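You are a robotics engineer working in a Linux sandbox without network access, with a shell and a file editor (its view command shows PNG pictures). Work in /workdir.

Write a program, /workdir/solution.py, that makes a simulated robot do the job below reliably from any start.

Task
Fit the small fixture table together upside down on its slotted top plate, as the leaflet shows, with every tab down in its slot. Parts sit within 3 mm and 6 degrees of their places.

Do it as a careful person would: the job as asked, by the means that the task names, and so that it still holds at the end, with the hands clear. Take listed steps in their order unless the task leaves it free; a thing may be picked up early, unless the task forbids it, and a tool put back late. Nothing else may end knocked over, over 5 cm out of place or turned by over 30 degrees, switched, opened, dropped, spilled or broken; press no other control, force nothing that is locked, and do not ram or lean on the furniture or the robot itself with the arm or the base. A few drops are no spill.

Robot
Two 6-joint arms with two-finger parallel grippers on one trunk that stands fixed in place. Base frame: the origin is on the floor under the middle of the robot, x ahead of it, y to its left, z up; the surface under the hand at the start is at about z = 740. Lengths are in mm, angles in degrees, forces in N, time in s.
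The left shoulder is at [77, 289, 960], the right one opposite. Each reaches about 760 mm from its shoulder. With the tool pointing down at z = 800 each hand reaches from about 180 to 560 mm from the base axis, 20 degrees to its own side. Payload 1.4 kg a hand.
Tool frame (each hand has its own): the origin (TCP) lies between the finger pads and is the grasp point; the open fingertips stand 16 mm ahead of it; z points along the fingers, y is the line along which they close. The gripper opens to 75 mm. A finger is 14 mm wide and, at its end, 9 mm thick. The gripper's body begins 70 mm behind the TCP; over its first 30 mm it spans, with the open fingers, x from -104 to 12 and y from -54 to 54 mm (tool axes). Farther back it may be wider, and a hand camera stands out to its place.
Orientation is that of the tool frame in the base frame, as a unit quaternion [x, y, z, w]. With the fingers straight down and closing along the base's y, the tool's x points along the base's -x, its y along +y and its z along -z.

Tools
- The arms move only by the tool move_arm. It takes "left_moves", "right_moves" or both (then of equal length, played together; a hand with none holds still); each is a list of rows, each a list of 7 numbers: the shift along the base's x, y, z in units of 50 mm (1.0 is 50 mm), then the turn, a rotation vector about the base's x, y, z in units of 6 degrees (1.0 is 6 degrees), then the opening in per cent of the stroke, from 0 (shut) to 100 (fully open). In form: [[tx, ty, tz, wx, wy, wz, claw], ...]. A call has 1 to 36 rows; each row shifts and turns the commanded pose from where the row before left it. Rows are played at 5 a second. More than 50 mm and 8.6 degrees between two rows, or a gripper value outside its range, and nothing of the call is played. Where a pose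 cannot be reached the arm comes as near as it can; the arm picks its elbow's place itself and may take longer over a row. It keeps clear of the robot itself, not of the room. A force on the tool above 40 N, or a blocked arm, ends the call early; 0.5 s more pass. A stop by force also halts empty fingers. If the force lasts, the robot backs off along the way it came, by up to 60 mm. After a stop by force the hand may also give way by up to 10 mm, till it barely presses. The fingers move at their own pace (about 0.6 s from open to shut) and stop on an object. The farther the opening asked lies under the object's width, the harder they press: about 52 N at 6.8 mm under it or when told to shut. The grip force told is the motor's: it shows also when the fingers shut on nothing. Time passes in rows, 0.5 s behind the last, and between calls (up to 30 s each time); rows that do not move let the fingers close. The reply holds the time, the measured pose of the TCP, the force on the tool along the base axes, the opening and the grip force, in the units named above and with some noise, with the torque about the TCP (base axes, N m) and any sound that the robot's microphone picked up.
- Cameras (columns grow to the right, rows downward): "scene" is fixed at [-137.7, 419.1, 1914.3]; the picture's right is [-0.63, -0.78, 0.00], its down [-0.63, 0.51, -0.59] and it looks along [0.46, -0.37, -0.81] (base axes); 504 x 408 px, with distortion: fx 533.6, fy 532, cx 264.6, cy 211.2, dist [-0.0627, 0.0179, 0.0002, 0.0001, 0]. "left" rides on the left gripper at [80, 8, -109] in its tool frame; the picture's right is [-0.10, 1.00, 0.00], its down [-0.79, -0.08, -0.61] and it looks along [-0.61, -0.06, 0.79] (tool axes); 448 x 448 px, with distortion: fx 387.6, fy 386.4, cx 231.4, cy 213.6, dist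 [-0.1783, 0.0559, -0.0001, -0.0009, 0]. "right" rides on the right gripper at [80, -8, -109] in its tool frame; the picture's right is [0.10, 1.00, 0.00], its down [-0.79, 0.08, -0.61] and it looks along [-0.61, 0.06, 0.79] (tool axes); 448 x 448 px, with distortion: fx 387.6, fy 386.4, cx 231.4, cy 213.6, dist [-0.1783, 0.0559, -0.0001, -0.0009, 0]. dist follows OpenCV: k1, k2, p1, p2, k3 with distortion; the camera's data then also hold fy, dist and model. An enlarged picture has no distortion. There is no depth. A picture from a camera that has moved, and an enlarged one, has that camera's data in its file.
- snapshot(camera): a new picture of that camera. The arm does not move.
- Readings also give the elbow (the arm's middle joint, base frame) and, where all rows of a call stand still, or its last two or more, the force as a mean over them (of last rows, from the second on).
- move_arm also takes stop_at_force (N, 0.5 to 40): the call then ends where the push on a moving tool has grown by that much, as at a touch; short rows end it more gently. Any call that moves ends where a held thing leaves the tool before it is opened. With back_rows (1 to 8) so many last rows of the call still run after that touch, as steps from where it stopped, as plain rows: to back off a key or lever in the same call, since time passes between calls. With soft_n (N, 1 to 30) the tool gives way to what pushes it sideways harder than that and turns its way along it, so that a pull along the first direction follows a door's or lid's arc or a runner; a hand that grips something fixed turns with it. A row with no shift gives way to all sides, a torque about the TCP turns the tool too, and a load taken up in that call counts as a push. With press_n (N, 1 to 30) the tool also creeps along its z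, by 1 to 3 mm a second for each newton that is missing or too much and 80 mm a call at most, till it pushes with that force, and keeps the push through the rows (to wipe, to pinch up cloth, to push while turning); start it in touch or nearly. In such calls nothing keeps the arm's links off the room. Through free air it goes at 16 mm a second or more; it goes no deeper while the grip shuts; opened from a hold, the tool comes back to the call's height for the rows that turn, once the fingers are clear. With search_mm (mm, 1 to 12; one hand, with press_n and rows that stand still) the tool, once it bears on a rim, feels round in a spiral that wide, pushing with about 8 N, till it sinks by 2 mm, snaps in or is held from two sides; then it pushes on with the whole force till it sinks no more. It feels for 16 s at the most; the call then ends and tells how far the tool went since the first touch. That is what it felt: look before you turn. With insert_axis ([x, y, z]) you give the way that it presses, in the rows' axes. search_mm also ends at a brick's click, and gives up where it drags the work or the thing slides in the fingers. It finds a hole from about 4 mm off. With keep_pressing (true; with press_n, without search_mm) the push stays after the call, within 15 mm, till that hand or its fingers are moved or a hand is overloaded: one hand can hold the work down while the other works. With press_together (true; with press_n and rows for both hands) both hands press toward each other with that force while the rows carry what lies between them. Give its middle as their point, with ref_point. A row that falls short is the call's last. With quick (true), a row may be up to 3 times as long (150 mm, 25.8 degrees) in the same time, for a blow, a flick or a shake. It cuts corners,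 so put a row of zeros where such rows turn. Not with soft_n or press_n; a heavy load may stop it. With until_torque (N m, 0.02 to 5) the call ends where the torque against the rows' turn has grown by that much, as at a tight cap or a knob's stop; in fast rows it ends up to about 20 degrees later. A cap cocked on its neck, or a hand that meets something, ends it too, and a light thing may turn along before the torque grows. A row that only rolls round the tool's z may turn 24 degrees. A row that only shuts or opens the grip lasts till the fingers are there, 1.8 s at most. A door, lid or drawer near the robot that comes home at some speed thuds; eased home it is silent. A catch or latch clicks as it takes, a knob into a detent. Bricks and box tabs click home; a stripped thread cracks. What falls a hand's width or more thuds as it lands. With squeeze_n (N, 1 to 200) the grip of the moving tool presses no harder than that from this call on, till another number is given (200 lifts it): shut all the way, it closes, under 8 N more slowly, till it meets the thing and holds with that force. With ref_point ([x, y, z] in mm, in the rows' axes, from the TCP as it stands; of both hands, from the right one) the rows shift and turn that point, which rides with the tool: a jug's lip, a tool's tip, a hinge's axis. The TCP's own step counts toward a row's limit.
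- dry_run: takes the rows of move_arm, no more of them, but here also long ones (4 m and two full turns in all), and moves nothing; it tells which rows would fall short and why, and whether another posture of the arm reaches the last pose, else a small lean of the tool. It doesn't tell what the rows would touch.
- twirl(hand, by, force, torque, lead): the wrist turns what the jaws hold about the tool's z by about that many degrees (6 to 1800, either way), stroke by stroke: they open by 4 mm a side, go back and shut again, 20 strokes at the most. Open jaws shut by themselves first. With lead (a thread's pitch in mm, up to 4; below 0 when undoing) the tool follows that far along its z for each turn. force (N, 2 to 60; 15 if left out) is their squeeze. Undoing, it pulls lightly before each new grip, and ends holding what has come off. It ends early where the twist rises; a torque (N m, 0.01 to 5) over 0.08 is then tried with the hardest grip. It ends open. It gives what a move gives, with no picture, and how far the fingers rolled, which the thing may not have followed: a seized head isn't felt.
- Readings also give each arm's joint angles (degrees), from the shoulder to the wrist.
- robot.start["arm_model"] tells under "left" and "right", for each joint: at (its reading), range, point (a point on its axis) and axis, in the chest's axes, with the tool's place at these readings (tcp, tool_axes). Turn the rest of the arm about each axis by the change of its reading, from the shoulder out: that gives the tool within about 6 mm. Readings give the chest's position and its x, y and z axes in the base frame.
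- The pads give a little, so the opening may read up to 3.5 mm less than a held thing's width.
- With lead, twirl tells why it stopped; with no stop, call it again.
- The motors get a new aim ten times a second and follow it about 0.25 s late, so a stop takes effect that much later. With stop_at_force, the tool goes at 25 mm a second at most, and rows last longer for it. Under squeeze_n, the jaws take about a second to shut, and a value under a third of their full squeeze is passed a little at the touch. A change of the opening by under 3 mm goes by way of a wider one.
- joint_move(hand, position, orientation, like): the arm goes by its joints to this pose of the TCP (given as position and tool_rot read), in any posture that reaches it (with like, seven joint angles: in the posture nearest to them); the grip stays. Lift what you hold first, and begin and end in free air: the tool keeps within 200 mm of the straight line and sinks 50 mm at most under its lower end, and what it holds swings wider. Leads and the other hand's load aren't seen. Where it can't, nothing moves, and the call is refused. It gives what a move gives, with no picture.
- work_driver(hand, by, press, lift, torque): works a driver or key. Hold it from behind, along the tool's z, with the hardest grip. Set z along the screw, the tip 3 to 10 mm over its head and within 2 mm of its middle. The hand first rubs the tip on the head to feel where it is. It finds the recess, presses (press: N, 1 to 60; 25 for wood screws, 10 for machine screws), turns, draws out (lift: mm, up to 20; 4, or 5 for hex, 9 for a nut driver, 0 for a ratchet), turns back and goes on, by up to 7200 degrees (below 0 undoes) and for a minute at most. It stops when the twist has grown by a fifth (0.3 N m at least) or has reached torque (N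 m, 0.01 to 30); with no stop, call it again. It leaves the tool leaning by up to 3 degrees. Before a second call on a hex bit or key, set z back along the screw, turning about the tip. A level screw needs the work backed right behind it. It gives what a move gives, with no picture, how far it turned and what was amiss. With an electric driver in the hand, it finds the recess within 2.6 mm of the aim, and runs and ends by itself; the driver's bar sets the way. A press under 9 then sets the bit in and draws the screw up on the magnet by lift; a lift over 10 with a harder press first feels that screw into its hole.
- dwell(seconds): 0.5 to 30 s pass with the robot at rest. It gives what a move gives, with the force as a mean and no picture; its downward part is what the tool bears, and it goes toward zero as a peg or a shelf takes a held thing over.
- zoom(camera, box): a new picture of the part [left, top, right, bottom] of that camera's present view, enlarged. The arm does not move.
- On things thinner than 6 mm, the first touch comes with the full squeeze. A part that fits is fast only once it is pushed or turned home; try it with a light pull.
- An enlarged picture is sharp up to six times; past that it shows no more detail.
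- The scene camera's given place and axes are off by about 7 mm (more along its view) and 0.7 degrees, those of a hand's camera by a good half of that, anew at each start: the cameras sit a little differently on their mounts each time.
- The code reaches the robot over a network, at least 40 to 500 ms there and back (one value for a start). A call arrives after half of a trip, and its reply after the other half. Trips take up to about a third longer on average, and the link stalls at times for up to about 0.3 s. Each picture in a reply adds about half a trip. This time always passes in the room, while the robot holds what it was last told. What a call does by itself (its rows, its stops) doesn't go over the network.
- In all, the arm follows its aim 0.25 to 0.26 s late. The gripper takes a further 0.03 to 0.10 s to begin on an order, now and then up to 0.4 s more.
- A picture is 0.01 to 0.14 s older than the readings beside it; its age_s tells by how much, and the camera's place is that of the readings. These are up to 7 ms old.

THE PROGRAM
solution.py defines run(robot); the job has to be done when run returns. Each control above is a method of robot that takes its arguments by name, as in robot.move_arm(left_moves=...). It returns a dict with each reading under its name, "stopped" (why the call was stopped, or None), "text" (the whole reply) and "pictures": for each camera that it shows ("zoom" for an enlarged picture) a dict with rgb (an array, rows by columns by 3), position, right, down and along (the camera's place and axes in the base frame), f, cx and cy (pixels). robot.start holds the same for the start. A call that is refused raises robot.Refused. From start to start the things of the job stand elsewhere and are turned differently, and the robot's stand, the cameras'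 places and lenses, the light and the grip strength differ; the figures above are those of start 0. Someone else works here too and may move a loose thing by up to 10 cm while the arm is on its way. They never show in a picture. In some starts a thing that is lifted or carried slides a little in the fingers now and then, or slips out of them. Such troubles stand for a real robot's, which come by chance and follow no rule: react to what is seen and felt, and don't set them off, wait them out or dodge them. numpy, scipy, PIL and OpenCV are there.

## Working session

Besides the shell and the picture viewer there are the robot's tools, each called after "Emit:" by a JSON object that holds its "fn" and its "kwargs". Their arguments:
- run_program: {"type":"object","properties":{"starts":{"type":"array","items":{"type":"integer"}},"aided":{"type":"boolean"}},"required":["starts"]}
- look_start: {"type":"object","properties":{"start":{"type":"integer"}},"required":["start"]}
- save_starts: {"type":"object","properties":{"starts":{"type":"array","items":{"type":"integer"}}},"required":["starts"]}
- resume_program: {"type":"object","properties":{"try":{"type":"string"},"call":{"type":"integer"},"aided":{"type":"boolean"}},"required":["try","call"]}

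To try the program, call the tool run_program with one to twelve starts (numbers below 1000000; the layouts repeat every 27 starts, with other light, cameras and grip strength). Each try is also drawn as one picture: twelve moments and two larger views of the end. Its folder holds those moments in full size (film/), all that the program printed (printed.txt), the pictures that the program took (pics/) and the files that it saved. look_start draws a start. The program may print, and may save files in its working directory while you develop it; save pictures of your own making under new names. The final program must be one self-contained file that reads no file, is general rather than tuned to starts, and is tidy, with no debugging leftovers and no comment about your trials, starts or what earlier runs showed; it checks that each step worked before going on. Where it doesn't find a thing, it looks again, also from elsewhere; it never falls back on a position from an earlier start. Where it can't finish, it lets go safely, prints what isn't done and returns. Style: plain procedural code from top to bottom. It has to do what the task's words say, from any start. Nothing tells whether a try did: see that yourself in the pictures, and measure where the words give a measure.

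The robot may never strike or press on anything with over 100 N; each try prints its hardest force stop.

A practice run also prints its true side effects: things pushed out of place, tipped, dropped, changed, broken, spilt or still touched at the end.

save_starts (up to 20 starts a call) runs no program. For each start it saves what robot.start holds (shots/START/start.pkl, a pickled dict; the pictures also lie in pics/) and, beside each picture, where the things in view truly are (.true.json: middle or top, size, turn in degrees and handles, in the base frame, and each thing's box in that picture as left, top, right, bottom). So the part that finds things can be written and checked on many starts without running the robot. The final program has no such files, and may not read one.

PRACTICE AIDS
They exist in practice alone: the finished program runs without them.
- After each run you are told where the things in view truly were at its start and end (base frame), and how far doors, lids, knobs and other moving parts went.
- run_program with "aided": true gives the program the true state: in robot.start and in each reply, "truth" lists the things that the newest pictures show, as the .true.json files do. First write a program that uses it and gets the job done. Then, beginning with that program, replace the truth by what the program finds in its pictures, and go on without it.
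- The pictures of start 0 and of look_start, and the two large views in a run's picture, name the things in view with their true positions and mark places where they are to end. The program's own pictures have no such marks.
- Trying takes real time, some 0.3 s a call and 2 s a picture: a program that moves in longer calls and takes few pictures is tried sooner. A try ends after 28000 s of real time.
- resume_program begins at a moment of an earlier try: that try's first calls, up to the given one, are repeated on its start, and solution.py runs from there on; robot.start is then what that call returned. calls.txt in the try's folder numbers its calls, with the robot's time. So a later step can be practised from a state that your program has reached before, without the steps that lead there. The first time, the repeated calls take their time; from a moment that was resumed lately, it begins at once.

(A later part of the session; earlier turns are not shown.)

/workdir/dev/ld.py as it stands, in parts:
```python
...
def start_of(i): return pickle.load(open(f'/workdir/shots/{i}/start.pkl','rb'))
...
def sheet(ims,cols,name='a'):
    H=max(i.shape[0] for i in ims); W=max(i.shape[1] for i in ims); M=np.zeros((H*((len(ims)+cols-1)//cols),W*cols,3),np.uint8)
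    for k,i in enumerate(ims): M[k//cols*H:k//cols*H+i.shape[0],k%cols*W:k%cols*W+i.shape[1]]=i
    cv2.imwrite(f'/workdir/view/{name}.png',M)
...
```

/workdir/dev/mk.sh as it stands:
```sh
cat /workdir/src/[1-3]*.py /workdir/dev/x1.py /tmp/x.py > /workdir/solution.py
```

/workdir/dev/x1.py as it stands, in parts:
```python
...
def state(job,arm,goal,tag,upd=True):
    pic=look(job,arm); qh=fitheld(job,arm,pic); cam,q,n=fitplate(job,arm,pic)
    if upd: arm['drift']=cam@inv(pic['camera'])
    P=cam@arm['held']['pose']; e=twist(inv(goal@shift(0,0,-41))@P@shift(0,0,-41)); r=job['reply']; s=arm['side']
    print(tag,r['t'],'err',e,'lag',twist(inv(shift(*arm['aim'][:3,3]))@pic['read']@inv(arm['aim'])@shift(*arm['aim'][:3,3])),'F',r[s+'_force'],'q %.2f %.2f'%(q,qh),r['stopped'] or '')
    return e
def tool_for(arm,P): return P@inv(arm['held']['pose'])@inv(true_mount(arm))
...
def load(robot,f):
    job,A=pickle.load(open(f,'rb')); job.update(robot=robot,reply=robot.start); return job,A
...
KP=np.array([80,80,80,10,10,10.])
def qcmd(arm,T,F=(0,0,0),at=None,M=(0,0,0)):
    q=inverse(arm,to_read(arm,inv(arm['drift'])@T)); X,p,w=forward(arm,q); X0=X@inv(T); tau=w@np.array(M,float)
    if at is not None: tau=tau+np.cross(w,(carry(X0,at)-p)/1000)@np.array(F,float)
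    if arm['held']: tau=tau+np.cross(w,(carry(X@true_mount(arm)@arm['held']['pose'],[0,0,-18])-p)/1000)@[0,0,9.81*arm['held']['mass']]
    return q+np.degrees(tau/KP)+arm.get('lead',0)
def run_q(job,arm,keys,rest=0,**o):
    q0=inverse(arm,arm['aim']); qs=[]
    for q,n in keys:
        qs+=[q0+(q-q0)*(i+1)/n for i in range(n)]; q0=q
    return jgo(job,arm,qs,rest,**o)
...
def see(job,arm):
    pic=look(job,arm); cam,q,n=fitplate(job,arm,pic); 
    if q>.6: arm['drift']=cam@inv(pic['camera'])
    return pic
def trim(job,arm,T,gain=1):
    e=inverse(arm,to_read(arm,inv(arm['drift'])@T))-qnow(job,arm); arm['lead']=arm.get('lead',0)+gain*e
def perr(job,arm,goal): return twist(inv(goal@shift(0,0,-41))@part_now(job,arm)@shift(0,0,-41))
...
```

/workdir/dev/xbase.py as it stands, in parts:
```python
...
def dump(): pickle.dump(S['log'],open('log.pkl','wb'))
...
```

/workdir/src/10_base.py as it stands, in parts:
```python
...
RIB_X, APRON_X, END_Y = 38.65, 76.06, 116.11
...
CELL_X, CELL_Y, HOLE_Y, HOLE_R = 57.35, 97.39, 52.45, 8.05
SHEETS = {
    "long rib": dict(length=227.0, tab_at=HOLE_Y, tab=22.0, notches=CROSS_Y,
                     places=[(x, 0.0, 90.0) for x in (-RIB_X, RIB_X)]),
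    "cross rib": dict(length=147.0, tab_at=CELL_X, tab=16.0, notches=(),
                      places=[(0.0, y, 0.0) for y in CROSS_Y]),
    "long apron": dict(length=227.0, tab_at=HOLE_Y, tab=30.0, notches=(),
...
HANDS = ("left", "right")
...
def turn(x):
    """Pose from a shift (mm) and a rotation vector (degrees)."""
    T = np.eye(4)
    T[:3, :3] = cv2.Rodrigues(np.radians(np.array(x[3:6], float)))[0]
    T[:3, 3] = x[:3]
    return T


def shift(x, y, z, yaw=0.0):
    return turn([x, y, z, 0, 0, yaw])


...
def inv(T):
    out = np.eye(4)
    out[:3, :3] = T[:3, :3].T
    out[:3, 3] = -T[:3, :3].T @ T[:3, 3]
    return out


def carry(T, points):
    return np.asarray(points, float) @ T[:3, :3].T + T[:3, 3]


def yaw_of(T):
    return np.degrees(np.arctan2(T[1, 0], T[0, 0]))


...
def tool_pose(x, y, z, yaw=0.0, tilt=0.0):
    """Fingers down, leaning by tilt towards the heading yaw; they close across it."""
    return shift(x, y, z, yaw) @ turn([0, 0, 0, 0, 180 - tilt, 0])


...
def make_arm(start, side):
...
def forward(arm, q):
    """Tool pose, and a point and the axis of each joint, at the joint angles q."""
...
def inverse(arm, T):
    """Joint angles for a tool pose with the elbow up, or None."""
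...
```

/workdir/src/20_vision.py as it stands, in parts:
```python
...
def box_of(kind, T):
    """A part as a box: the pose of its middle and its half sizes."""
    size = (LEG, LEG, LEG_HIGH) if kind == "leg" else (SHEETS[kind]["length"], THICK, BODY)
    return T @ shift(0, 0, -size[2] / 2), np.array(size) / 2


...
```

Emit:
{"fn": "resume_program", "kwargs": {"try": "runs/017_start12", "call": 17}}

```text
start 12: the program ran to its end; ended at 133 s after 61 calls; force stops 0; side effects: ft rib1 is still touched; picture: runs/019_start12/film.png
truly, at the start (base frame, mm): long rib middle [454.0, 307.0, 767.0], turned 0.0 degrees; long rib middle [454.0, 261.0, 767.0], turned 0.0 degrees; cross rib middle [494.0, -125.0, 767.0], turned 0.0 degrees; cross rib middle [494.0, -165.0, 767.0], turned 0.0 degrees; cross rib middle [494.0, -205.0, 767.0], turned 0.0 degrees; cross rib middle [494.0, -245.0, 767.0], turned 0.0 degrees; long apron middle [454.0, 399.0, 767.0], turned 0.0 degrees; long apron middle [454.0, 353.0, 767.0], turned 0.0 degrees; short apron middle [494.0, -285.0, 767.0], turned 0.0 degrees; short apron middle [494.0, -325.0, 767.0], turned 0.0 degrees; square leg middle [600.0, 16.0, 785.0], turned 60.0 degrees; square leg middle [351.0, -346.0, 785.0], turned 0.0 degrees; drive roll middle [359.0, -575.0, 746.0], turned -90.0 degrees; pressure arm middle [446.0, -600.0, 754.0], turned -86.0 degrees; slotted top plate middle [439.0, 60.0, 743.0], turned -90.0 degrees; drive roll middle [359.0, -655.0, 746.0], turned -90.0 degrees
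truly, at the end (base frame, mm): long rib middle [454.0, 307.0, 767.0], turned 0.0 degrees; long rib middle [399.0, 61.0, 771.0], turned -90.0 degrees; cross rib middle [494.0, -125.0, 767.0], turned 0.0 degrees; cross rib middle [494.0, -165.0, 767.0], turned 0.0 degrees; cross rib middle [494.0, -205.0, 767.0], turned 0.0 degrees; cross rib middle [494.0, -245.0, 767.0], turned 0.0 degrees; long apron middle [454.0, 399.0, 767.0], turned 0.0 degrees; long apron middle [454.0, 353.0, 767.0], turned 0.0 degrees; short apron middle [494.0, -285.0, 767.0], turned 0.0 degrees; short apron middle [494.0, -325.0, 767.0], turned 0.0 degrees; square leg middle [317.0, -105.0, 785.0], turned 129.0 degrees; square leg middle [600.0, 16.0, 785.0], turned 60.0 degrees; square leg middle [351.0, -346.0, 785.0], turned 0.0 degrees; slotted top plate middle [439.0, 60.0, 743.0], turned -90.0 degrees; drive roll middle [359.0, -575.0, 746.0], turned -90.0 degrees; pressure arm middle [446.0, -600.0, 754.0], turned -86.0 degrees
land   42.2 [ 0.49 -2.52  5.42] [ 0.66 -3.14  5.59 -3.38  0.43 -0.22] 
sweep  45.1 [-0.36  1.73  3.45] [ 0.62  0.07  3.73 -3.53  0.1  -0.38] 
press  48.5 [ 0.74 -0.21  2.22] [ 1.37 -0.99  3.11 -0.35  0.09 -0.47] 
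land   58.4 [ 0.13 -1.77  4.82] [ 0.46 -3.09  5.1  -3.27  0.36 -0.34] 
sweep  61.2 [-0.39  1.71  2.97] [ 0.73 -0.01  3.24 -3.54  0.22 -0.51] 
press  64.7 [0.03 0.84 2.6 ] [ 0.87  0.05  3.62 -0.38 -0.08 -0.27] 
land   74.6 [ 2.02 -2.29  5.3 ] [ 2.44 -3.41  5.48 -3.29  0.34 -0.13] 
sweep  77.4 [4.14 5.45 4.18] [ 5.51  3.91  4.6  -2.88 -0.41 -0.26] 
press  80.8 [4.4  4.75 3.34] [ 5.49  3.87  4.32  0.45 -0.75 -0.45] 
land   90.6 [-0.5  -1.99  4.7 ] [ 0.04 -3.08  4.92 -3.24  0.01 -0.5 ] 
sweep  93.4 [-0.66  2.11  3.35] [ 0.63  0.19  3.41 -3.51 -0.06 -0.46] 
press  96.9 [0.08 0.71 2.81] [ 1.23 -0.39  3.91 -0.27  0.   -0.63] 
land   106.8 [-0.73 -1.27  7.09] [-1.31 -1.84  7.43 -3.25  2.31  0.19] 
sweep  109.7 [-0.81  1.67  3.73] [ 0.29 -0.56  4.02 -3.46  2.16 -0.17] 
press  113.2 [ 0.76 -0.45 -2.02] [ 0.53 -0.79 -1.39 -0.9   0.1   0.11] 
land   123.0 [ 3.3  -1.85  6.14] [ 4.31 -3.08  6.78 -3.17 -2.22 -0.39] 
sweep  125.9 [1.86 1.38 5.08] [ 2.87 -0.43  5.44 -3.71 -2.02 -0.13] 
press  129.3 [ 0.38 -0.33 -1.54] [ 0.57 -0.9  -0.76 -0.56 -0.16 -0.37]
```

```bash
cd /workdir && cat > /tmp/x.py <<'E'
def run(robot):
    job,A=load(robot,'/workdir/runs/017_start12/state.pkl'); arm=A['left']; goal=shift(439-RIB_X,60,782,-90); B0=goal@shift(0,0,-41); rng=np.random.default_rng(1)
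    arm['held']['pose']=arm['held']['pose']@shift(-2.3,0.4,3.7); see(job,arm)
    def P(x,y,z,lean=0,pitch=0,yaw=0): return B@turn([x,y,z,lean,pitch,yaw])@shift(0,0,41)
    def Q(p,f=(0,0,0),m=0): return qcmd(arm,tool_for(arm,p),B[:3,:3]@f,(p@shift(0,0,-41))[:3,3],(0,0,m))
    for k in range(14):
        er=rng.normal(size=6)*[1.5,1,.7,.5,.7,.5]; B=B0@turn(er); s=1 if k%2 else -1; u=1 if k//2%2 else -1
        p=P(-3*s,-1.5*u,11,-3*u,2.2*s); run_q(job,arm,[(Q(p),4)],1); trim(job,arm,tool_for(arm,p),.6); out=[]
        run_q(job,arm,[(Q(p),1),(Q(P(-3*s,-1.5*u,7,-3*u,2.2*s),(0,0,-3)),5)]); out.append(perr(job,arm,goal)[:3])
        run_q(job,arm,[(Q(P(-3*s,4*u,5,-3*u,2.2*s),(0,.5*u,-3)),7),(Q(P(2*s,3*u,3,-2.5*u,2.2*s),(1*s,.5*u,-4)),6)]); out.append(perr(job,arm,goal)[:3])
        run_q(job,arm,[(Q(P(0,2*u,2,-2*u,0),(0,.5*u,-5)),4),(Q(P(0,1*u,1,-1.5*u,0),(-2*s,.5*u,-6),.1),4),(Q(P(0,1*u,1,-1*u,0),(2*s,.5*u,-6),-.1),5),(Q(P(0,0,0,0),(0,0,-6)),4)]); e=perr(job,arm,goal); out.append(e[:5])
        print(s,u,er[[0,1,4,5]].round(1),*[o.round(1) for o in out],'OK' if e[2]<0 else '')
        B=B0; run_q(job,arm,[(Q(P(0,0,0,0)),3),(Q(P(0,0,18,0)),4)])
E
sh dev/mk.sh
```

```text
(no output)
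```

Emit:
{"fn": "resume_program", "kwargs": {"try": "runs/017_start12", "call": 17}}

```text
start 12: the program ran to its end; ended at 227 s after 71 calls; force stops 0; side effects: ft rib1 is still touched; picture: runs/020_start12/film.png
truly, at the start (base frame, mm): long rib middle [454.0, 307.0, 767.0], turned 0.0 degrees; long rib middle [454.0, 261.0, 767.0], turned 0.0 degrees; cross rib middle [494.0, -125.0, 767.0], turned 0.0 degrees; cross rib middle [494.0, -165.0, 767.0], turned 0.0 degrees; cross rib middle [494.0, -205.0, 767.0], turned 0.0 degrees; cross rib middle [494.0, -245.0, 767.0], turned 0.0 degrees; long apron middle [454.0, 399.0, 767.0], turned 0.0 degrees; long apron middle [454.0, 353.0, 767.0], turned 0.0 degrees; short apron middle [494.0, -285.0, 767.0], turned 0.0 degrees; short apron middle [494.0, -325.0, 767.0], turned 0.0 degrees; square leg middle [600.0, 16.0, 785.0], turned 60.0 degrees; square leg middle [351.0, -346.0, 785.0], turned 0.0 degrees; drive roll middle [359.0, -575.0, 746.0], turned -90.0 degrees; pressure arm middle [446.0, -600.0, 754.0], turned -86.0 degrees; slotted top plate middle [439.0, 60.0, 743.0], turned -90.0 degrees; drive roll middle [359.0, -655.0, 746.0], turned -90.0 degrees
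truly, at the end (base frame, mm): long rib middle [454.0, 307.0, 767.0], turned 0.0 degrees; long rib middle [398.0, 58.0, 776.0], turned -91.0 degrees; cross rib middle [494.0, -125.0, 767.0], turned 0.0 degrees; cross rib middle [494.0, -165.0, 767.0], turned 0.0 degrees; cross rib middle [494.0, -205.0, 767.0], turned 0.0 degrees; cross rib middle [494.0, -245.0, 767.0], turned 0.0 degrees; long apron middle [454.0, 399.0, 767.0], turned 0.0 degrees; long apron middle [454.0, 353.0, 767.0], turned 0.0 degrees; short apron middle [494.0, -285.0, 767.0], turned 0.0 degrees; short apron middle [494.0, -325.0, 767.0], turned 0.0 degrees; square leg middle [317.0, -105.0, 785.0], turned 129.0 degrees; square leg middle [600.0, 16.0, 785.0], turned 60.0 degrees; square leg middle [351.0, -346.0, 785.0], turned 0.0 degrees; slotted top plate middle [439.0, 60.0, 743.0], turned -90.0 degrees; drive roll middle [359.0, -575.0, 746.0], turned -90.0 degrees; pressure arm middle [446.0, -600.0, 754.0], turned -86.0 degrees
-1 -1 [0.5 0.8 0.6 0.2] [ 0.4 -1.4  4.7] [-3.2 -2.9  4. ] [ 4.4 -1.7  4.1 -0.8 -0.6] 
1 -1 [-0.8  0.6  0.   0.3] [-4.4 -0.6  6.3] [ 1.9 -1.3  3.4] [-1.3  0.2  2.4  0.9  0.9] 
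-1 1 [-1.1 -0.2  0.  -0.1] [ 0.7 -3.7  5.2] [-2.1  1.6  1. ] [ 0.6 -0.3 -1.5 -0.4 -0.5] OK
1 1 [-1.2 -0.3  0.9  0.5] [-3.  -1.6  7.9] [1.4 0.2 5.2] [-0.3 -0.  -1.2 -0.6  0.6] OK
-1 -1 [-4.1 -1.9  0.1  0.1] [-1.6 -2.2  6.3] [-8.3 -5.7  5.3] [-5.4 -4.2  3.4 -0.3  0.4] 
1 -1 [ 3.2 -1.1  0.5  0.3] [-0.5 -1.8  6.6] [ 9.1 -5.9  5.5] [ 3.5 -2.5  3.4  1.3  0.5] 
-1 1 [-0.8 -1.6 -0.9 -0.3] [ 1.6 -3.7  7.9] [-0.6  1.5  6.3] [-0.4  0.3 -1.6  0.1 -1. ] OK
1 1 [-0.1 -0.9  0.  -0.3] [-2.5 -2.   7.6] [1.7 0.6 4.3] [-0.2  0.8  2.9  0.2  0.4] 
-1 -1 [ 0.9  0.9  0.5 -0.3] [-0.9 -0.4  3.7] [-2.  -0.6  3.3] [ 3.8 -0.9  4.  -0.3 -0.3] 
1 -1 [ 1.3 -1.1 -0.9 -0.2] [-2.9 -2.6  6.7] [ 6.5 -6.7  5.5] [ 2.5 -4.5  3.3  0.2 -0.6] 
-1 1 [ 0.1  0.3  0.1 -0.2] [ 2.4 -2.4  5.4] [-1.7  1.9  1.5] [ 1.  -0.  -1.3 -2.  -0.5] OK
1 1 [ 0.4  0.8  0.9 -0.1] [-2.5  0.   6.9] [1.5 0.9 5.3] [-1.1  1.5  2.  -0.1  1.6] 
-1 -1 [-1.2  0.8 -0.2 -0.7] [-0.3 -0.7  4.2] [-1.6 -0.5  2.3] [-0.4 -0.1  3.2  0.6 -0.7] 
1 -1 [-0.2 -0.4 -1.1 -0.6] [-4.3 -2.4  6. ] [ 6.2 -7.5  5.1] [-0.3 -6.   3.7  0.  -0.2]
```

```bash
cd /workdir && cat > /tmp/x.py <<'E'
def run(robot):
    job,A=load(robot,'/workdir/runs/017_start12/state.pkl'); arm=A['left']; goal=shift(439-RIB_X,60,782,-90); B=goal@shift(0,0,-41)
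    arm['held']['pose']=arm['held']['pose']@shift(-2.3,0.4,3.7); see(job,arm)
    def P(x,y,z,lean=0,pitch=0,yaw=0): return B@turn([x,y,z,lean,pitch,yaw])@shift(0,0,41)
    def Q(p,f=(0,0,0),m=(0,0,0)): return qcmd(arm,tool_for(arm,p),B[:3,:3]@f,(p@shift(0,0,-41))[:3,3],B[:3,:3]@m)
    def rep(tag):
        e=perr(job,arm,goal); d=arm['drift']; see(job,arm); s=perr(job,arm,goal); arm['drift']=d
        print('%-28s'%str(tag),e[:3].round(1),s.round(1)); return s[2]
    tests=[[((1,0,-6),(0,0,0)),((-1,0,-6),(0,0,0)),((2,0,-6),(0,0,0)),((-2,0,-6),(0,0,0)),((4,0,-6),(0,0,0)),((-4,0,-6),(0,0,0))],
           [((0,0,-10),(0,0,0)),((0,0,-15),(0,0,0)),((0,0,-22),(0,0,0))],
           [((0,0,-6),(0,.3,0)),((0,0,-6),(0,-.3,0)),((0,0,-6),(0,.5,0)),((0,0,-6),(0,-.5,0))],
           [((0,-1,-6),(0,0,0)),((0,1,-6),(0,0,0)),((0,0,-6),(0,0,.15)),((0,0,-6),(0,0,-.15)),((0,-2,-6),(0,0,0)),((0,2,-6),(0,0,0))]]
    for t in tests:
        p=P(.5,-1.5,11,-3); run_q(job,arm,[(Q(p),4)],1); trim(job,arm,tool_for(arm,p),.6)
        run_q(job,arm,[(Q(p),1),(Q(P(.5,-1.5,5,-3),(0,0,-3)),5),(Q(P(0,4,3,-3),(0,.5,-3)),7),(Q(P(0,0,1),(0,0,-6)),4)]); z=rep('start')
        for f,m in t:
            if z<1.2: break
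            run_q(job,arm,[(Q(P(0,0,1),f,m),4)]); z=rep((f,m))
        run_q(job,arm,[(Q(P(0,0,0,0)),4),(Q(P(0,0,18,0)),4)])
E
sh dev/mk.sh
```

```text
(no output)
```

Emit:
{"fn": "resume_program", "kwargs": {"try": "runs/017_start12", "call": 17}}

```text
start 12: the program ran to its end; ended at 98 s after 43 calls; force stops 0; side effects: ft rib1 is still touched; picture: runs/021_start12/film.png
truly, at the start (base frame, mm): long rib middle [454.0, 307.0, 767.0], turned 0.0 degrees; long rib middle [454.0, 261.0, 767.0], turned 0.0 degrees; cross rib middle [494.0, -125.0, 767.0], turned 0.0 degrees; cross rib middle [494.0, -165.0, 767.0], turned 0.0 degrees; cross rib middle [494.0, -205.0, 767.0], turned 0.0 degrees; cross rib middle [494.0, -245.0, 767.0], turned 0.0 degrees; long apron middle [454.0, 399.0, 767.0], turned 0.0 degrees; long apron middle [454.0, 353.0, 767.0], turned 0.0 degrees; short apron middle [494.0, -285.0, 767.0], turned 0.0 degrees; short apron middle [494.0, -325.0, 767.0], turned 0.0 degrees; square leg middle [600.0, 16.0, 785.0], turned 60.0 degrees; square leg middle [351.0, -346.0, 785.0], turned 0.0 degrees; drive roll middle [359.0, -575.0, 746.0], turned -90.0 degrees; pressure arm middle [446.0, -600.0, 754.0], turned -86.0 degrees; slotted top plate middle [439.0, 60.0, 743.0], turned -90.0 degrees; drive roll middle [359.0, -655.0, 746.0], turned -90.0 degrees
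truly, at the end (base frame, mm): long rib middle [454.0, 307.0, 767.0], turned 0.0 degrees; long rib middle [399.0, 61.0, 773.0], turned -91.0 degrees; cross rib middle [494.0, -125.0, 767.0], turned 0.0 degrees; cross rib middle [494.0, -165.0, 767.0], turned 0.0 degrees; cross rib middle [494.0, -205.0, 767.0], turned 0.0 degrees; cross rib middle [494.0, -245.0, 767.0], turned 0.0 degrees; long apron middle [454.0, 399.0, 767.0], turned 0.0 degrees; long apron middle [454.0, 353.0, 767.0], turned 0.0 degrees; short apron middle [494.0, -285.0, 767.0], turned 0.0 degrees; short apron middle [494.0, -325.0, 767.0], turned 0.0 degrees; square leg middle [317.0, -105.0, 785.0], turned 129.0 degrees; square leg middle [600.0, 16.0, 785.0], turned 60.0 degrees; square leg middle [351.0, -346.0, 785.0], turned 0.0 degrees; slotted top plate middle [439.0, 60.0, 743.0], turned -90.0 degrees; drive roll middle [359.0, -575.0, 746.0], turned -90.0 degrees; pressure arm middle [446.0, -600.0, 754.0], turned -86.0 degrees
start                        [ 0.9 -0.1 -1.1] [ 0.4 -0.5 -0.5 -1.1 -0.7  0.1]
start                        [-0.2  1.1  3.2] [ 0.8 -0.1  3.8 -0.1  0.3 -0.4]
((0, 0, -10), (0, 0, 0))     [-0.8  1.2  2.5] [ 0.5  0.5  4.   0.3  0.3 -0.5]
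((0, 0, -15), (0, 0, 0))     [-1.4  0.8  0.9] [ 0.2  0.3  3.   0.6  0.9 -0.6]
((0, 0, -22), (0, 0, 0))     [-1.5  0.1 -0.4] [ 0.5  0.1  2.8  0.7  0.8 -0.5]
start                        [3.2 1.5 4. ] [ 3.1  1.6  4.8 -0.7 -1.1 -0.3]
((0, 0, -6), (0, 0.3, 0))    [2.4 1.7 3.4] [ 2.9  1.5  4.5 -0.5 -1.1 -0.4]
((0, 0, -6), (0, -0.3, 0))   [4.  1.5 3.6] [ 3.2  1.6  4.4 -0.5 -1.1 -0.3]
((0, 0, -6), (0, 0.5, 0))    [1.7 2.4 3.6] [ 2.9  1.8  4.6 -0.5 -0.9 -0.1]
((0, 0, -6), (0, -0.5, 0))   [4.1 1.2 3.8] [ 3.1  1.2  4.7 -0.5 -1.1 -0.1]
start                        [0.2 0.4 2.7] [ 0.9 -0.2  3.7 -0.4  0.1 -0.4]
((0, -1, -6), (0, 0, 0))     [ 0.2 -0.4  2.6] [ 0.4 -0.4  3.5 -0.4  0.4 -0.5]
((0, 1, -6), (0, 0, 0))      [-1.3  1.6  2.7] [-0.1 -0.1  3.3 -0.4  0.5 -0.2]
((0, 0, -6), (0, 0, 0.15))   [-1.2  1.2  2.9] [-0.2  0.2  3.6 -0.3  0.5 -0.3]
((0, 0, -6), (0, 0, -0.15))  [-0.8  1.2  2.4] [ 0.1  0.1  3.2 -0.3  0.5 -0.4]
((0, -2, -6), (0, 0, 0))     [-0.6 -1.   2.3] [-0.3 -0.4  3.3 -0.3  0.5 -0.5]
((0, 2, -6), (0, 0, 0))      [-0.7  2.3  2.8] [ 0.8  0.1  3.3 -0.2  0.5 -0.3]
```

```bash
cd /workdir && cat > /tmp/t.py <<'E'
exec(open('/workdir/dev/ld.py').read())
fs=sorted(glob.glob('runs/021_start12/pics/*_left.png')); print(len(fs))
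ims=[]
for f in fs[:15]:
    im=cv2.imread(f)[0:365,205:265]; im=cv2.resize(im,None,fx=2,fy=3,interpolation=cv2.INTER_CUBIC); cv2.putText(im,f[-12:-9],(3,14),0,0.5,(0,255,255),1); ims.append(im)
sheet(ims,15)
E
python3 /tmp/t.py
```

```text
18
```

View /workdir/view/a.png

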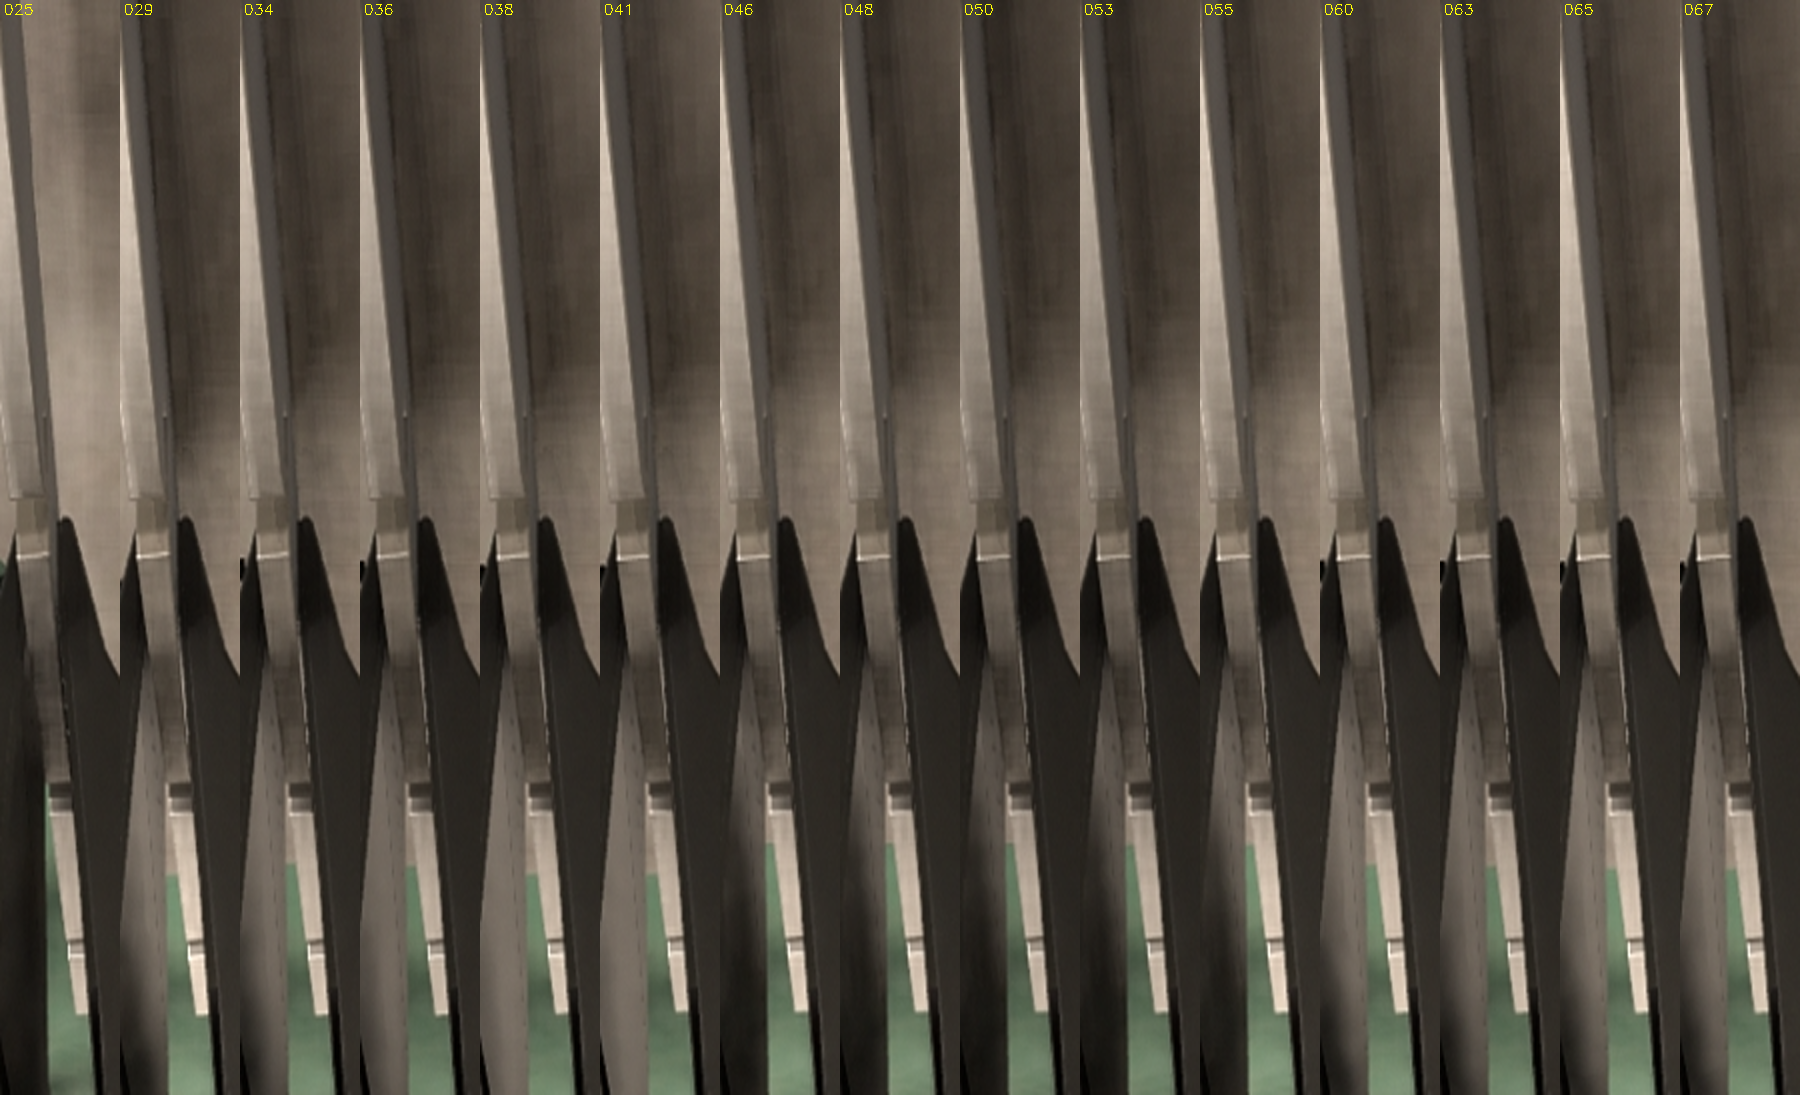

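```bash
cd /workdir && cat > /tmp/x.py <<'E'
def run(robot):
    job,A=load(robot,'/workdir/runs/017_start12/state.pkl'); arm=A['left']; goal=shift(439-RIB_X,60,782,-90); B0=goal@shift(0,0,-41); rng=np.random.default_rng(1)
    arm['held']['pose']=arm['held']['pose']@turn([-2.3,0.4,4.2,0,.6,0]); see(job,arm)
    def P(x,y,z,lean=0,pitch=0,yaw=0): return B@turn([x,y,z,lean,pitch,yaw])@shift(0,0,41)
    def Q(p,f=(0,0,0),m=0): return qcmd(arm,tool_for(arm,p),B[:3,:3]@f,(p@shift(0,0,-41))[:3,3],(0,0,m))
    for k in range(14):
        er=rng.normal(size=6)*[1.3,.8,.7,.5,.5,.4]; B=B0@turn(er); s=1 if k%2 else -1; u=1 if k//2%2 else -1
        p=P(-3.5*s,-3.5*u,12,-3.5*u,2.2*s); run_q(job,arm,[(Q(p),4)],1); trim(job,arm,tool_for(arm,p),.6); out=[]
        run_q(job,arm,[(Q(p),1),(Q(P(-3.5*s,-3.5*u,7,-3.5*u,2.2*s),(0,0,-3)),5)]); e=perr(job,arm,goal); out.append(e[:3])
        bx,by=-3.5*s+er[0]-e[0],-3.5*u+er[1]-e[1]
        run_q(job,arm,[(Q(P(-3.5*s+bx,4*u+by,5,-3.5*u,2.2*s),(0,.5*u,-3)),7),(Q(P(2*s+bx,3*u+by,3,-2.5*u,2.2*s),(1*s,.5*u,-4)),6)]); out.append(perr(job,arm,goal)[:3])
        run_q(job,arm,[(Q(P(0,0,2,1*u,1.5*s),(0,0,-4)),3),(Q(P(0,0,1,2*u,-.5*s),(0,0,-4)),3),(Q(P(0,0,1,2*u,-.5*s),(0,-1.5*u,-4),.3*s*u),6)]); out.append(perr(job,arm,goal)[[2,4,5]])
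        run_q(job,arm,[(Q(P(0,0,1,-2*u,0),(0,1.5*u,-4),-.3*s*u),8),(Q(P(0,0,0,0),(0,0,-6)),4)]); e=perr(job,arm,goal); out.append(e[[0,1,2,4,5]])
        print(s,u,er[:2].round(1),*[o.round(1) for o in out],'OK' if e[2]<0 else '')
        B=B0; run_q(job,arm,[(Q(P(0,0,0,0)),3),(Q(P(0,0,18,0)),4)])
E
sh dev/mk.sh
```

```text
(no output)
```

Emit:
{"fn": "resume_program", "kwargs": {"try": "runs/017_start12", "call": 17}}

```text
start 12: the program ran to its end; ended at 258 s after 85 calls; force stops 0; side effects: ft rib1 is still touched; picture: runs/022_start12/film.png
truly, at the start (base frame, mm): long rib middle [454.0, 307.0, 767.0], turned 0.0 degrees; long rib middle [454.0, 261.0, 767.0], turned 0.0 degrees; cross rib middle [494.0, -125.0, 767.0], turned 0.0 degrees; cross rib middle [494.0, -165.0, 767.0], turned 0.0 degrees; cross rib middle [494.0, -205.0, 767.0], turned 0.0 degrees; cross rib middle [494.0, -245.0, 767.0], turned 0.0 degrees; long apron middle [454.0, 399.0, 767.0], turned 0.0 degrees; long apron middle [454.0, 353.0, 767.0], turned 0.0 degrees; short apron middle [494.0, -285.0, 767.0], turned 0.0 degrees; short apron middle [494.0, -325.0, 767.0], turned 0.0 degrees; square leg middle [600.0, 16.0, 785.0], turned 60.0 degrees; square leg middle [351.0, -346.0, 785.0], turned 0.0 degrees; drive roll middle [359.0, -575.0, 746.0], turned -90.0 degrees; pressure arm middle [446.0, -600.0, 754.0], turned -86.0 degrees; slotted top plate middle [439.0, 60.0, 743.0], turned -90.0 degrees; drive roll middle [359.0, -655.0, 746.0], turned -90.0 degrees
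truly, at the end (base frame, mm): long rib middle [454.0, 307.0, 767.0], turned 0.0 degrees; long rib middle [399.0, 61.0, 777.0], turned -90.0 degrees; cross rib middle [494.0, -125.0, 767.0], turned 0.0 degrees; cross rib middle [494.0, -165.0, 767.0], turned 0.0 degrees; cross rib middle [494.0, -205.0, 767.0], turned 0.0 degrees; cross rib middle [494.0, -245.0, 767.0], turned 0.0 degrees; long apron middle [454.0, 399.0, 767.0], turned 0.0 degrees; long apron middle [454.0, 353.0, 767.0], turned 0.0 degrees; short apron middle [494.0, -285.0, 767.0], turned 0.0 degrees; short apron middle [494.0, -325.0, 767.0], turned 0.0 degrees; square leg middle [317.0, -105.0, 785.0], turned 129.0 degrees; square leg middle [600.0, 16.0, 785.0], turned 60.0 degrees; square leg middle [351.0, -346.0, 785.0], turned 0.0 degrees; slotted top plate middle [439.0, 60.0, 743.0], turned -90.0 degrees; drive roll middle [359.0, -575.0, 746.0], turned -90.0 degrees; pressure arm middle [446.0, -600.0, 754.0], turned -86.0 degrees
-1 -1 [0.4 0.7] [2.2 0.8 5.9] [-2.   0.2  1. ] [1.7 1.1 0.7] [-0.3  0.2 -0.2  0.4  0.2] OK
1 -1 [-0.7  0.5] [-5.1  1.3  6.8] [ 1.2 -1.3  3.2] [-0.4 -0.1  0. ] [-1.5  0.4 -1.1  0.1  0.6] OK
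-1 1 [-1.  -0.1] [ 1.  -5.5  6.4] [-2.3  1.7  1. ] [-0.8 -0.1 -0.4] [ 0.1 -0.3 -1.2 -0.1  0.3] OK
1 1 [-1.  -0.2] [-5.7 -4.6  8.1] [1.  0.4 4. ] [-1.3  0.1  0.7] [-0.   0.1 -1.   0.4  0.2] OK
-1 -1 [-3.5 -1.5] [-1.2 -0.3  4.8] [-2.6 -0.2  2.7] [-0.4  0.3  0.6] [-1.8  0.1 -1.4  0.1 -0. ] OK
1 -1 [ 2.8 -0.9] [-2.3  0.7  7.3] [ 1.2 -1.9  5. ] [ 0.8  0.7 -0.1] [ 0.  -0.8 -1.   0.7  0.4] OK
-1 1 [-0.7 -1.3] [ 0.9 -6.2  7.5] [-2.4  1.6  3.2] [-0.5 -0.1 -0.5] [-0.9  0.5 -1.  -0.2  0. ] OK
1 1 [-0.1 -0.8] [-3.6 -4.   8. ] [1.5 0.7 3.6] [2.8 0.  0.6] [-0.3 -0.  -1.1  0.3 -0.2] OK
-1 -1 [0.8 0.7] [1.7 1.4 5.9] [-2.4  0.2  2.5] [1.  1.1 0.6] [-0.7 -0.1 -1.   0.5 -0.1] OK
1 -1 [ 1.1 -0.9] [-3.8 -1.1  6.2] [ 7.4 -4.3  5.1] [ 5.9 -1.  -1.6] [ 1.6 -0.4  4.  -0.   0.3] 
-1 1 [0.1 0.2] [ 3.2 -3.8  7.2] [0.6 2.2 6.5] [ 4.2  0.3 -1.7] [1.7 2.1 4.6 0.  0.1] 
1 1 [0.3 0.6] [-3.  -3.5  7.6] [0.9 1.  3.8] [-1.2  0.6  0.7] [-0.  -0.2 -0.9  0.7 -0.1] OK
-1 -1 [-1.1  0.6] [0.1 2.1 7.1] [-3.7 -0.1  5.8] [4.4 0.8 0.3] [-2.6 -0.6  3.6  0.2 -0.8] 
1 -1 [-0.1 -0.4] [-6.2 -0.   5.9] [ 1.2 -1.2  2.2] [ 0.4  0.  -0.4] [-1.9  0.4 -1.1  0.2  0. ] OK
```

```bash
cd /workdir && cp /tmp/x.py dev/sweep_test.py
cat > /tmp/t.py <<'E'
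exec(open('/workdir/dev/ld.py').read())
L={}
for i in range(27):
    th={}
    for f in glob.glob(f'shots/{i}/pics/*.true.json'):
        for t in json.load(open(f))['things']: th[(t['name'],tuple(t['centre']))]=t
    c=[k[1] for k in th if k[0]=='short apron']; c2=[k[1] for k in th if k[0]=='long apron']
    P=(c[0][0]-55,min(a[1] for a in c)+385) if len(c)==2 else (c2[0][0]-15,max(a[1] for a in c2)-339)
    legs=[(*k[1][:2],th[k]['yaw']) for k in th if k[0]=='square leg']; lf=[th[k] for k in th if k[0]=='leaflet']
    L[i]=dict(P=P,legs=legs); print(i,np.array(P,int),' '.join('%d,%d,%d'%l for l in legs),[(t['centre'],t['size'],t['yaw'],t['tilt']) for t in lf])
pickle.dump(L,open('dev/layouts.pkl','wb'))
a=make_arm(start_of(0),'left')
for q3 in (0,10,15,20,30): 
    _,p,_=forward(a,np.array([0,80,q3,0,90,0.])); print(q3,np.linalg.norm(p[3]-p[1]).round(1),end='; ')
E
python3 /tmp/t.py
```

```text
0 [489  10] 456,-459,-9 593,-492,80 372,-153,42 423,-282,-150 []
1 [439 160] 313,68,-120 371,-157,38 333,-47,112 283,-262,-108 []
2 [389  60] 350,-408,-42 296,-135,-79 243,-203,-157 320,-349,165 []
3 [439 110] 369,-117,4 307,100,-69 289,41,-138 368,-62,28 []
4 [439  60] 336,-451,77 522,-424,-1 292,-125,-166 []
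5 [389 110] 245,-306,52 552,99,-91 360,-425,119 239,-73,59 []
6 [439 110] 390,-341,38 305,-330,-169 []
7 [489  10] 612,-55,-148 400,-402,91 412,-296,-82 383,-237,76 []
8 [439 160] 364,-245,-39 455,-329,15 361,-96,85 288,52,33 []
9 [489  60] 423,-155,143 335,-299,-117 369,-42,95 413,-364,-135 []
10 [389  60] 310,-172,-164 387,-424,-91 241,-240,-92 287,-331,158 [([674.0, -51.0, 873.0], [420.0, 193.0, 265.0], -89.0, 0)]
11 [439  60] 567,-17,-73 291,80,-113 388,-119,-5 272,-51,-133 []
12 [439  60] 600,16,60 351,-346,0 []
13 [439 160] 347,-67,-82 370,-186,-151 366,-5,-179 277,107,83 []
14 [439 -40] 285,-95,-140 284,-219,175 335,-505,-178 672,-443,50 []
15 [439 110] 286,0,-50 269,-80,76 372,-206,-108 284,-242,-157 []
16 [439  10] 368,-382,-107 314,-37,169 293,-114,15 290,-313,125 []
17 [439  60] 367,-307,99 431,-421,-41 374,-185,97 358,-391,97 []
18 [489  10] 361,29,-54 371,-486,35 388,-406,95 533,-470,24 []
19 [389  60] 217,-51,-18 306,-264,-77 419,-443,-55 313,-379,-1 [([707.0, 3.0, 873.0], [420.0, 193.0, 265.0], -96.0, 0)]
20 [439  60] 348,-172,145 341,-262,-42 311,-26,113 273,-322,-93 []
21 [439  10] 572,-34,-35 335,-260,-54 314,-180,-27 531,-428,-77 []
22 [489 110] 614,-13,-76 354,-194,26 439,-332,141 321,17,-70 []
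23 [489  10] 343,-113,-91 395,-298,53 352,-200,-138 327,-335,56 []
24 [439  10] 318,-164,-112 285,-432,28 340,-317,-161 390,-477,-42 []
25 [389  60] 256,-338,35 224,45,-15 323,-115,132 231,-251,-97 []
26 [489 110] 342,-119,176 340,31,24 418,-264,4 413,-176,-110 []
0 512.5; 10 515.9; 15 516.2; 20 515.4; 30 511.0; 
```

```bash
cd /workdir && cat > /tmp/t.py <<'E'
exec(open('/workdir/dev/ld.py').read())
FING=[(16,-7,6,9),(0,-24,6,10),(-10,-35,6,12),(-25,-52,6,18),(-45,-80,6,25),(-55,-103,6,29)]
def hand_points(opening):
    z=np.arange(16,-56,-4.); t=np.array(FING)[::-1]; back,front,thick=[np.interp(z,t[:,0],t[:,k]) for k in (1,2,3)]
    pts=[(x,s*(opening/2+y),zz) for zz,b,f,th in zip(z,back,front,thick) for x in np.linspace(b,f,int((f-b)/15)+2) for y in (0,th) for s in (-1,1)]
    pts+=[(x,y,zz) for x in np.linspace(-104,12,7) for y in np.linspace(-1,1,7)*max(54,opening/2+29) for zz in (-62,-95)]
    pts+=[(x,0,-115) for x in (20,40,60)]+[(87+x,y,-119+zz) for x,zz in((-15,0),(15,0),(0,15),(0,-15)) for y in (-19,0,19)]
    return np.array(pts)
def clearance(points,boxes):
    return min([99]+[np.linalg.norm(np.maximum(np.abs(carry(inv(T),points)-0)-h,0),axis=1).min() for T,h in boxes])
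A={h:make_arm(start_of(12),h) for h in HANDS}
def sl(arm,T):
    q=inverse(arm,T)
    if q is None: return -99
    lo=np.maximum(arm['range'][:,0],[-180,-180,26,-180,-180,-180]); return min((q-lo).min(),(arm['range'][:,1]-q).min())
HS,HL=hand_points(18),hand_points(50)
def side(arm,kind,P,G,boxes):
    best=None
    for k in ((0,90,180,270) if kind=='leg' else (0,180)):
        T=P@shift(0,0,0,k)@G; 
        if abs((yaw_of(T)+360)%360-180)>140: continue
        s=sl(arm,T)
        if s<5: continue
        s=min(s,sl(arm,shift(0,0,45)@T)+3)
        c=clearance(carry(T,HL if kind=='leg' else HS),boxes)
        if s>=5 and c>=8:
            v=max(0,12-s)/4+max(0,20-c)/10
            if best is None or v<best[0]: best=(v,round(yaw_of(T)+360)%360-180,round(s),round(c))
    return best
def plan(kind,P,S,boxes,hands=HANDS):
    opts=sorted(((abs(t-15)/10+(3 if o else 0)+max(0,t-30)/10,t,o) for t in range(-10,51,5) for o in ((0,) if kind=='leg' else (0,55)))); best=None
    for c,t,o in opts:
        if best and c>=best[0]: break
        G=tool_pose(-o-(0 if kind=='leg' else np.clip(14-.6*t,-3,14)),0,-20 if kind=='leg' else -8,0,t)
        for h in hands:
            a=side(A[h],kind,P,G,boxes); b=a and side(A[h],kind,S,G,boxes)
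            if b and (best is None or c+a[0]+b[0]<best[0]): best=(c+a[0]+b[0],h[0],t,o,a[1:],b[1:])
    return best
L=pickle.load(open('dev/layouts.pkl','rb'))
f=lambda b:'--' if b is None else '%s%d%s'%(b[1],b[2],'o' if b[3] else '')+('!' if b[0]>4.6 else '')
for i,l in L.items():
    px,py=l['P']; legs=[shift(x,y,830,w) for x,y,w in l['legs']]; bx=[box_of('leg',T) for T in legs]; out=[]
    for kind,ys,x in (('long rib',(201,247),15),('cross rib',(-305,-265,-225,-185),55),('long apron',(293,339),15),('short apron',(-385,-345),55)):
        out.append(' '.join(f(plan(kind,shift(px+x,py+y,787),shift(px+a,py+b,781.5,w),bx)) for y,(a,b,w) in zip(ys,SHEETS[kind]['places'])))
    cells=[shift(px+a*CELL_X,py+b*CELL_Y,836) for b in(1,-1) for a in (1,-1)]
    out.append(' '.join('/'.join(f(plan('leg',T,S,bx[:k]+bx[k+1:])) for S in cells) for k,T in enumerate(legs)))
    print(i,np.array(l['P'],int),' | '.join(out))
E
time python3 /tmp/t.py
```

```text
0 [489  10] l15 l25 | r15 r15 r20 r20o | l15 l45 | r15 r40 | r50!/r25/r20/r15 --/r25/r25/r25 l20/l20/r20/r15 r50!/r25/r20/r15
1 [439 160] l15 l15 | r15 r35 l25 l20 | l15 l15 | r15 -- | l15/l15/l15/l15 l25/l25/l25/r15 l15/l15/l15/l15 l40/l40/r30/r15
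2 [389  60] l15 l15 | r15 r15 r15 r25 | l15 l15 | r15 r40 | r40/r20/r15/r15 l15/l15/l15/l15 l20/r20/r15/r15 r40/r20/r15/r15
3 [439 110] l15 l15 | r15 r20 r20o l15o | l15o l15 | r15 -- | l15/l15/l15/l15 l15/l15/l15/r15 l15/l15/l15/l15 --/r35!/r20/r15
4 [439  60] l15 l15 | r15 r15 r20 r35 | l15 l15 | r15 r50! | r50!/r25/r15/r15 r50!/r25/r15/r15 l15/l15/r15/l15
5 [389 110] l15 l15 | r15 r15 r25 l20 | l15 l15 | r15 -- | l45!/r30/r15/r15 l20/l20/l20/l20 r50!/r30/r15/r15 l15/l15/l15/l15
6 [439 110] l15 l15 | r15 r20 r35 l30 | l15 l15 | r15 -- | --/r35/r20/r15 l50!/r40/r20/r15
7 [489  10] l15 l25 | r15 r15 r20 r30 | l15 l45 | r15 r30o | l50!/r35/r35/r35 r50!/r25/r20/r15 r50!/r25/r20/r15 l50!/r25/r20/r15
8 [439 160] l15 l15 | r20 r20o l15o l20 | l15 l15 | r15 -- | l40/l40/r30/r15 --/r50!/r30/r15 l15/l15/l15/l15 l15/l15/l15/l15
9 [489  60] l15 l15 | r15 r20 r20o -- | l15 l35 | r15 -- | l30/l30/r25/r15 --/r35/r25/r15 l15/l15/r25/l15 --/r35/r25/r15
10 [389  60] l15 l15 | r15 r15 r15 r25 | l15 l15 | r15 r40 | l20/l20/r15/r15 r40/r20/r15/r15 l30/r20/r15/r15 r40/r20/r15/r15
11 [439  60] l15 l15 | r15 r15 r20 -- | l15o l20 | r0 r50! | l40/r30/r30/r30 l15/l15/r15/l15 l20/l20/r15/r15 l15/l15/r15/l15
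12 [439  60] l15 l15 | r15 r15 r20 r35 | l15 l15 | r15 r50! | l35/l35/l35/l35 r50!/r25/r15/r15
13 [439 160] l15 l15 | r20 r20o l15o l20 | l15 l15 | r15 -- | l15/l15/l15/l15 l30/l30/l30/r15 l15/l15/l15/r15 l15/l15/l15/r15
14 [439 -40] l15 l20 | r15 r15 r15 r15 | l15 l35 | r15 r15 | l15/l15/r15/r15 l25/r15/r15/r15 r30/r15/r15/r15 r45/r45/r45/r45
15 [439 110] l15 l15 | r15 r20 r35 l30 | l15 l15 | r15 -- | l15/l15/l15/l15 l15/l15/l15/l15 l40/l40/r20/r15 l30/l30/r20/r15
16 [439  10] l15 l15 | r15 r15 r15 r20 | l15o l20 | r15 r30 | r40/r15/r15/r15 l15/l15/r15/l15 l15/l15/r15/l15 r40/r15/r15/r15
17 [439  60] l15 l15 | r15 r15 r20 r35 | l15 l15 | r15 r35o! | r50!/r25/r15/r15 r50!/r25/r15/r15 l30/r25/r15/r15 r50!/r25/r15/r15
18 [489  10] l15 l25 | r15 r15 r20 r30 | l40o! l45 | r15 r40 | l15/l15/r20/r15 r50!/r25/r20/r15 r50!/r25/r20/r15 r50!/r25/r20/r15
19 [389  60] l15 l15 | r15 r15 r15 r25 | l15 l15 | r15 r30o | l15/l15/l15/l15 l35/r20/r15/r15 r40/r20/r15/r15 r40/r20/r15/r15
20 [439  60] l15 l15 | r15 r15 r20 r25o | l15 l15 | r15 -- | l25/l25/r15/r15 l40/r25/r15/r15 l15/l15/r15/l15 l50!/r25/r15/r15
21 [439  10] l15 l15 | r15 r15 r15 r20 | l15 l30 | r30 r30 | l35/r30/r30/r30 l40/r15/r15/r15 l25/r15/r15/r15 r40/r15/r15/r15
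22 [489 110] l15 l15 | r20 r30 r45 l40 | l15 l30 | r15 -- | --/r45!/r40/r40 l30/l30/l30/r15 --/r45!/r30/r15 l15/l15/l30/l15
23 [489  10] l15 l25 | r15 r15 r20 r30 | l15 l45 | r15 -- | l15/l15/r20/r15 r50!/r25/r20/r15 l30/r25/r20/r15 r50!/r25/r20/r15
24 [439  10] l15 l15 | r15 r15 r15 r20 | l15 l20 | r15 r20o | l20/r15/r15/r15 r40/r15/r15/r15 r40/r15/r15/r15 r40/r15/r15/r15
25 [389  60] l15 l15 | r15 r15 r15 r15o | l15 l15 | r15 r40 | r40/r20/r15/r15 l15/l15/l15/l15 l15/l15/l15/l15 l30/r20/r15/r15
26 [489 110] l15 l15 | r20 r20o r45 l40 | l15 l30 | r15 -- | l15/l15/l30/l15 l15/l15/l30/l15 --/r45!/r30/r15 l35/l35/r30/r15
real	3m30.824s
user	3m29.603s
sys	0m0.117s
```

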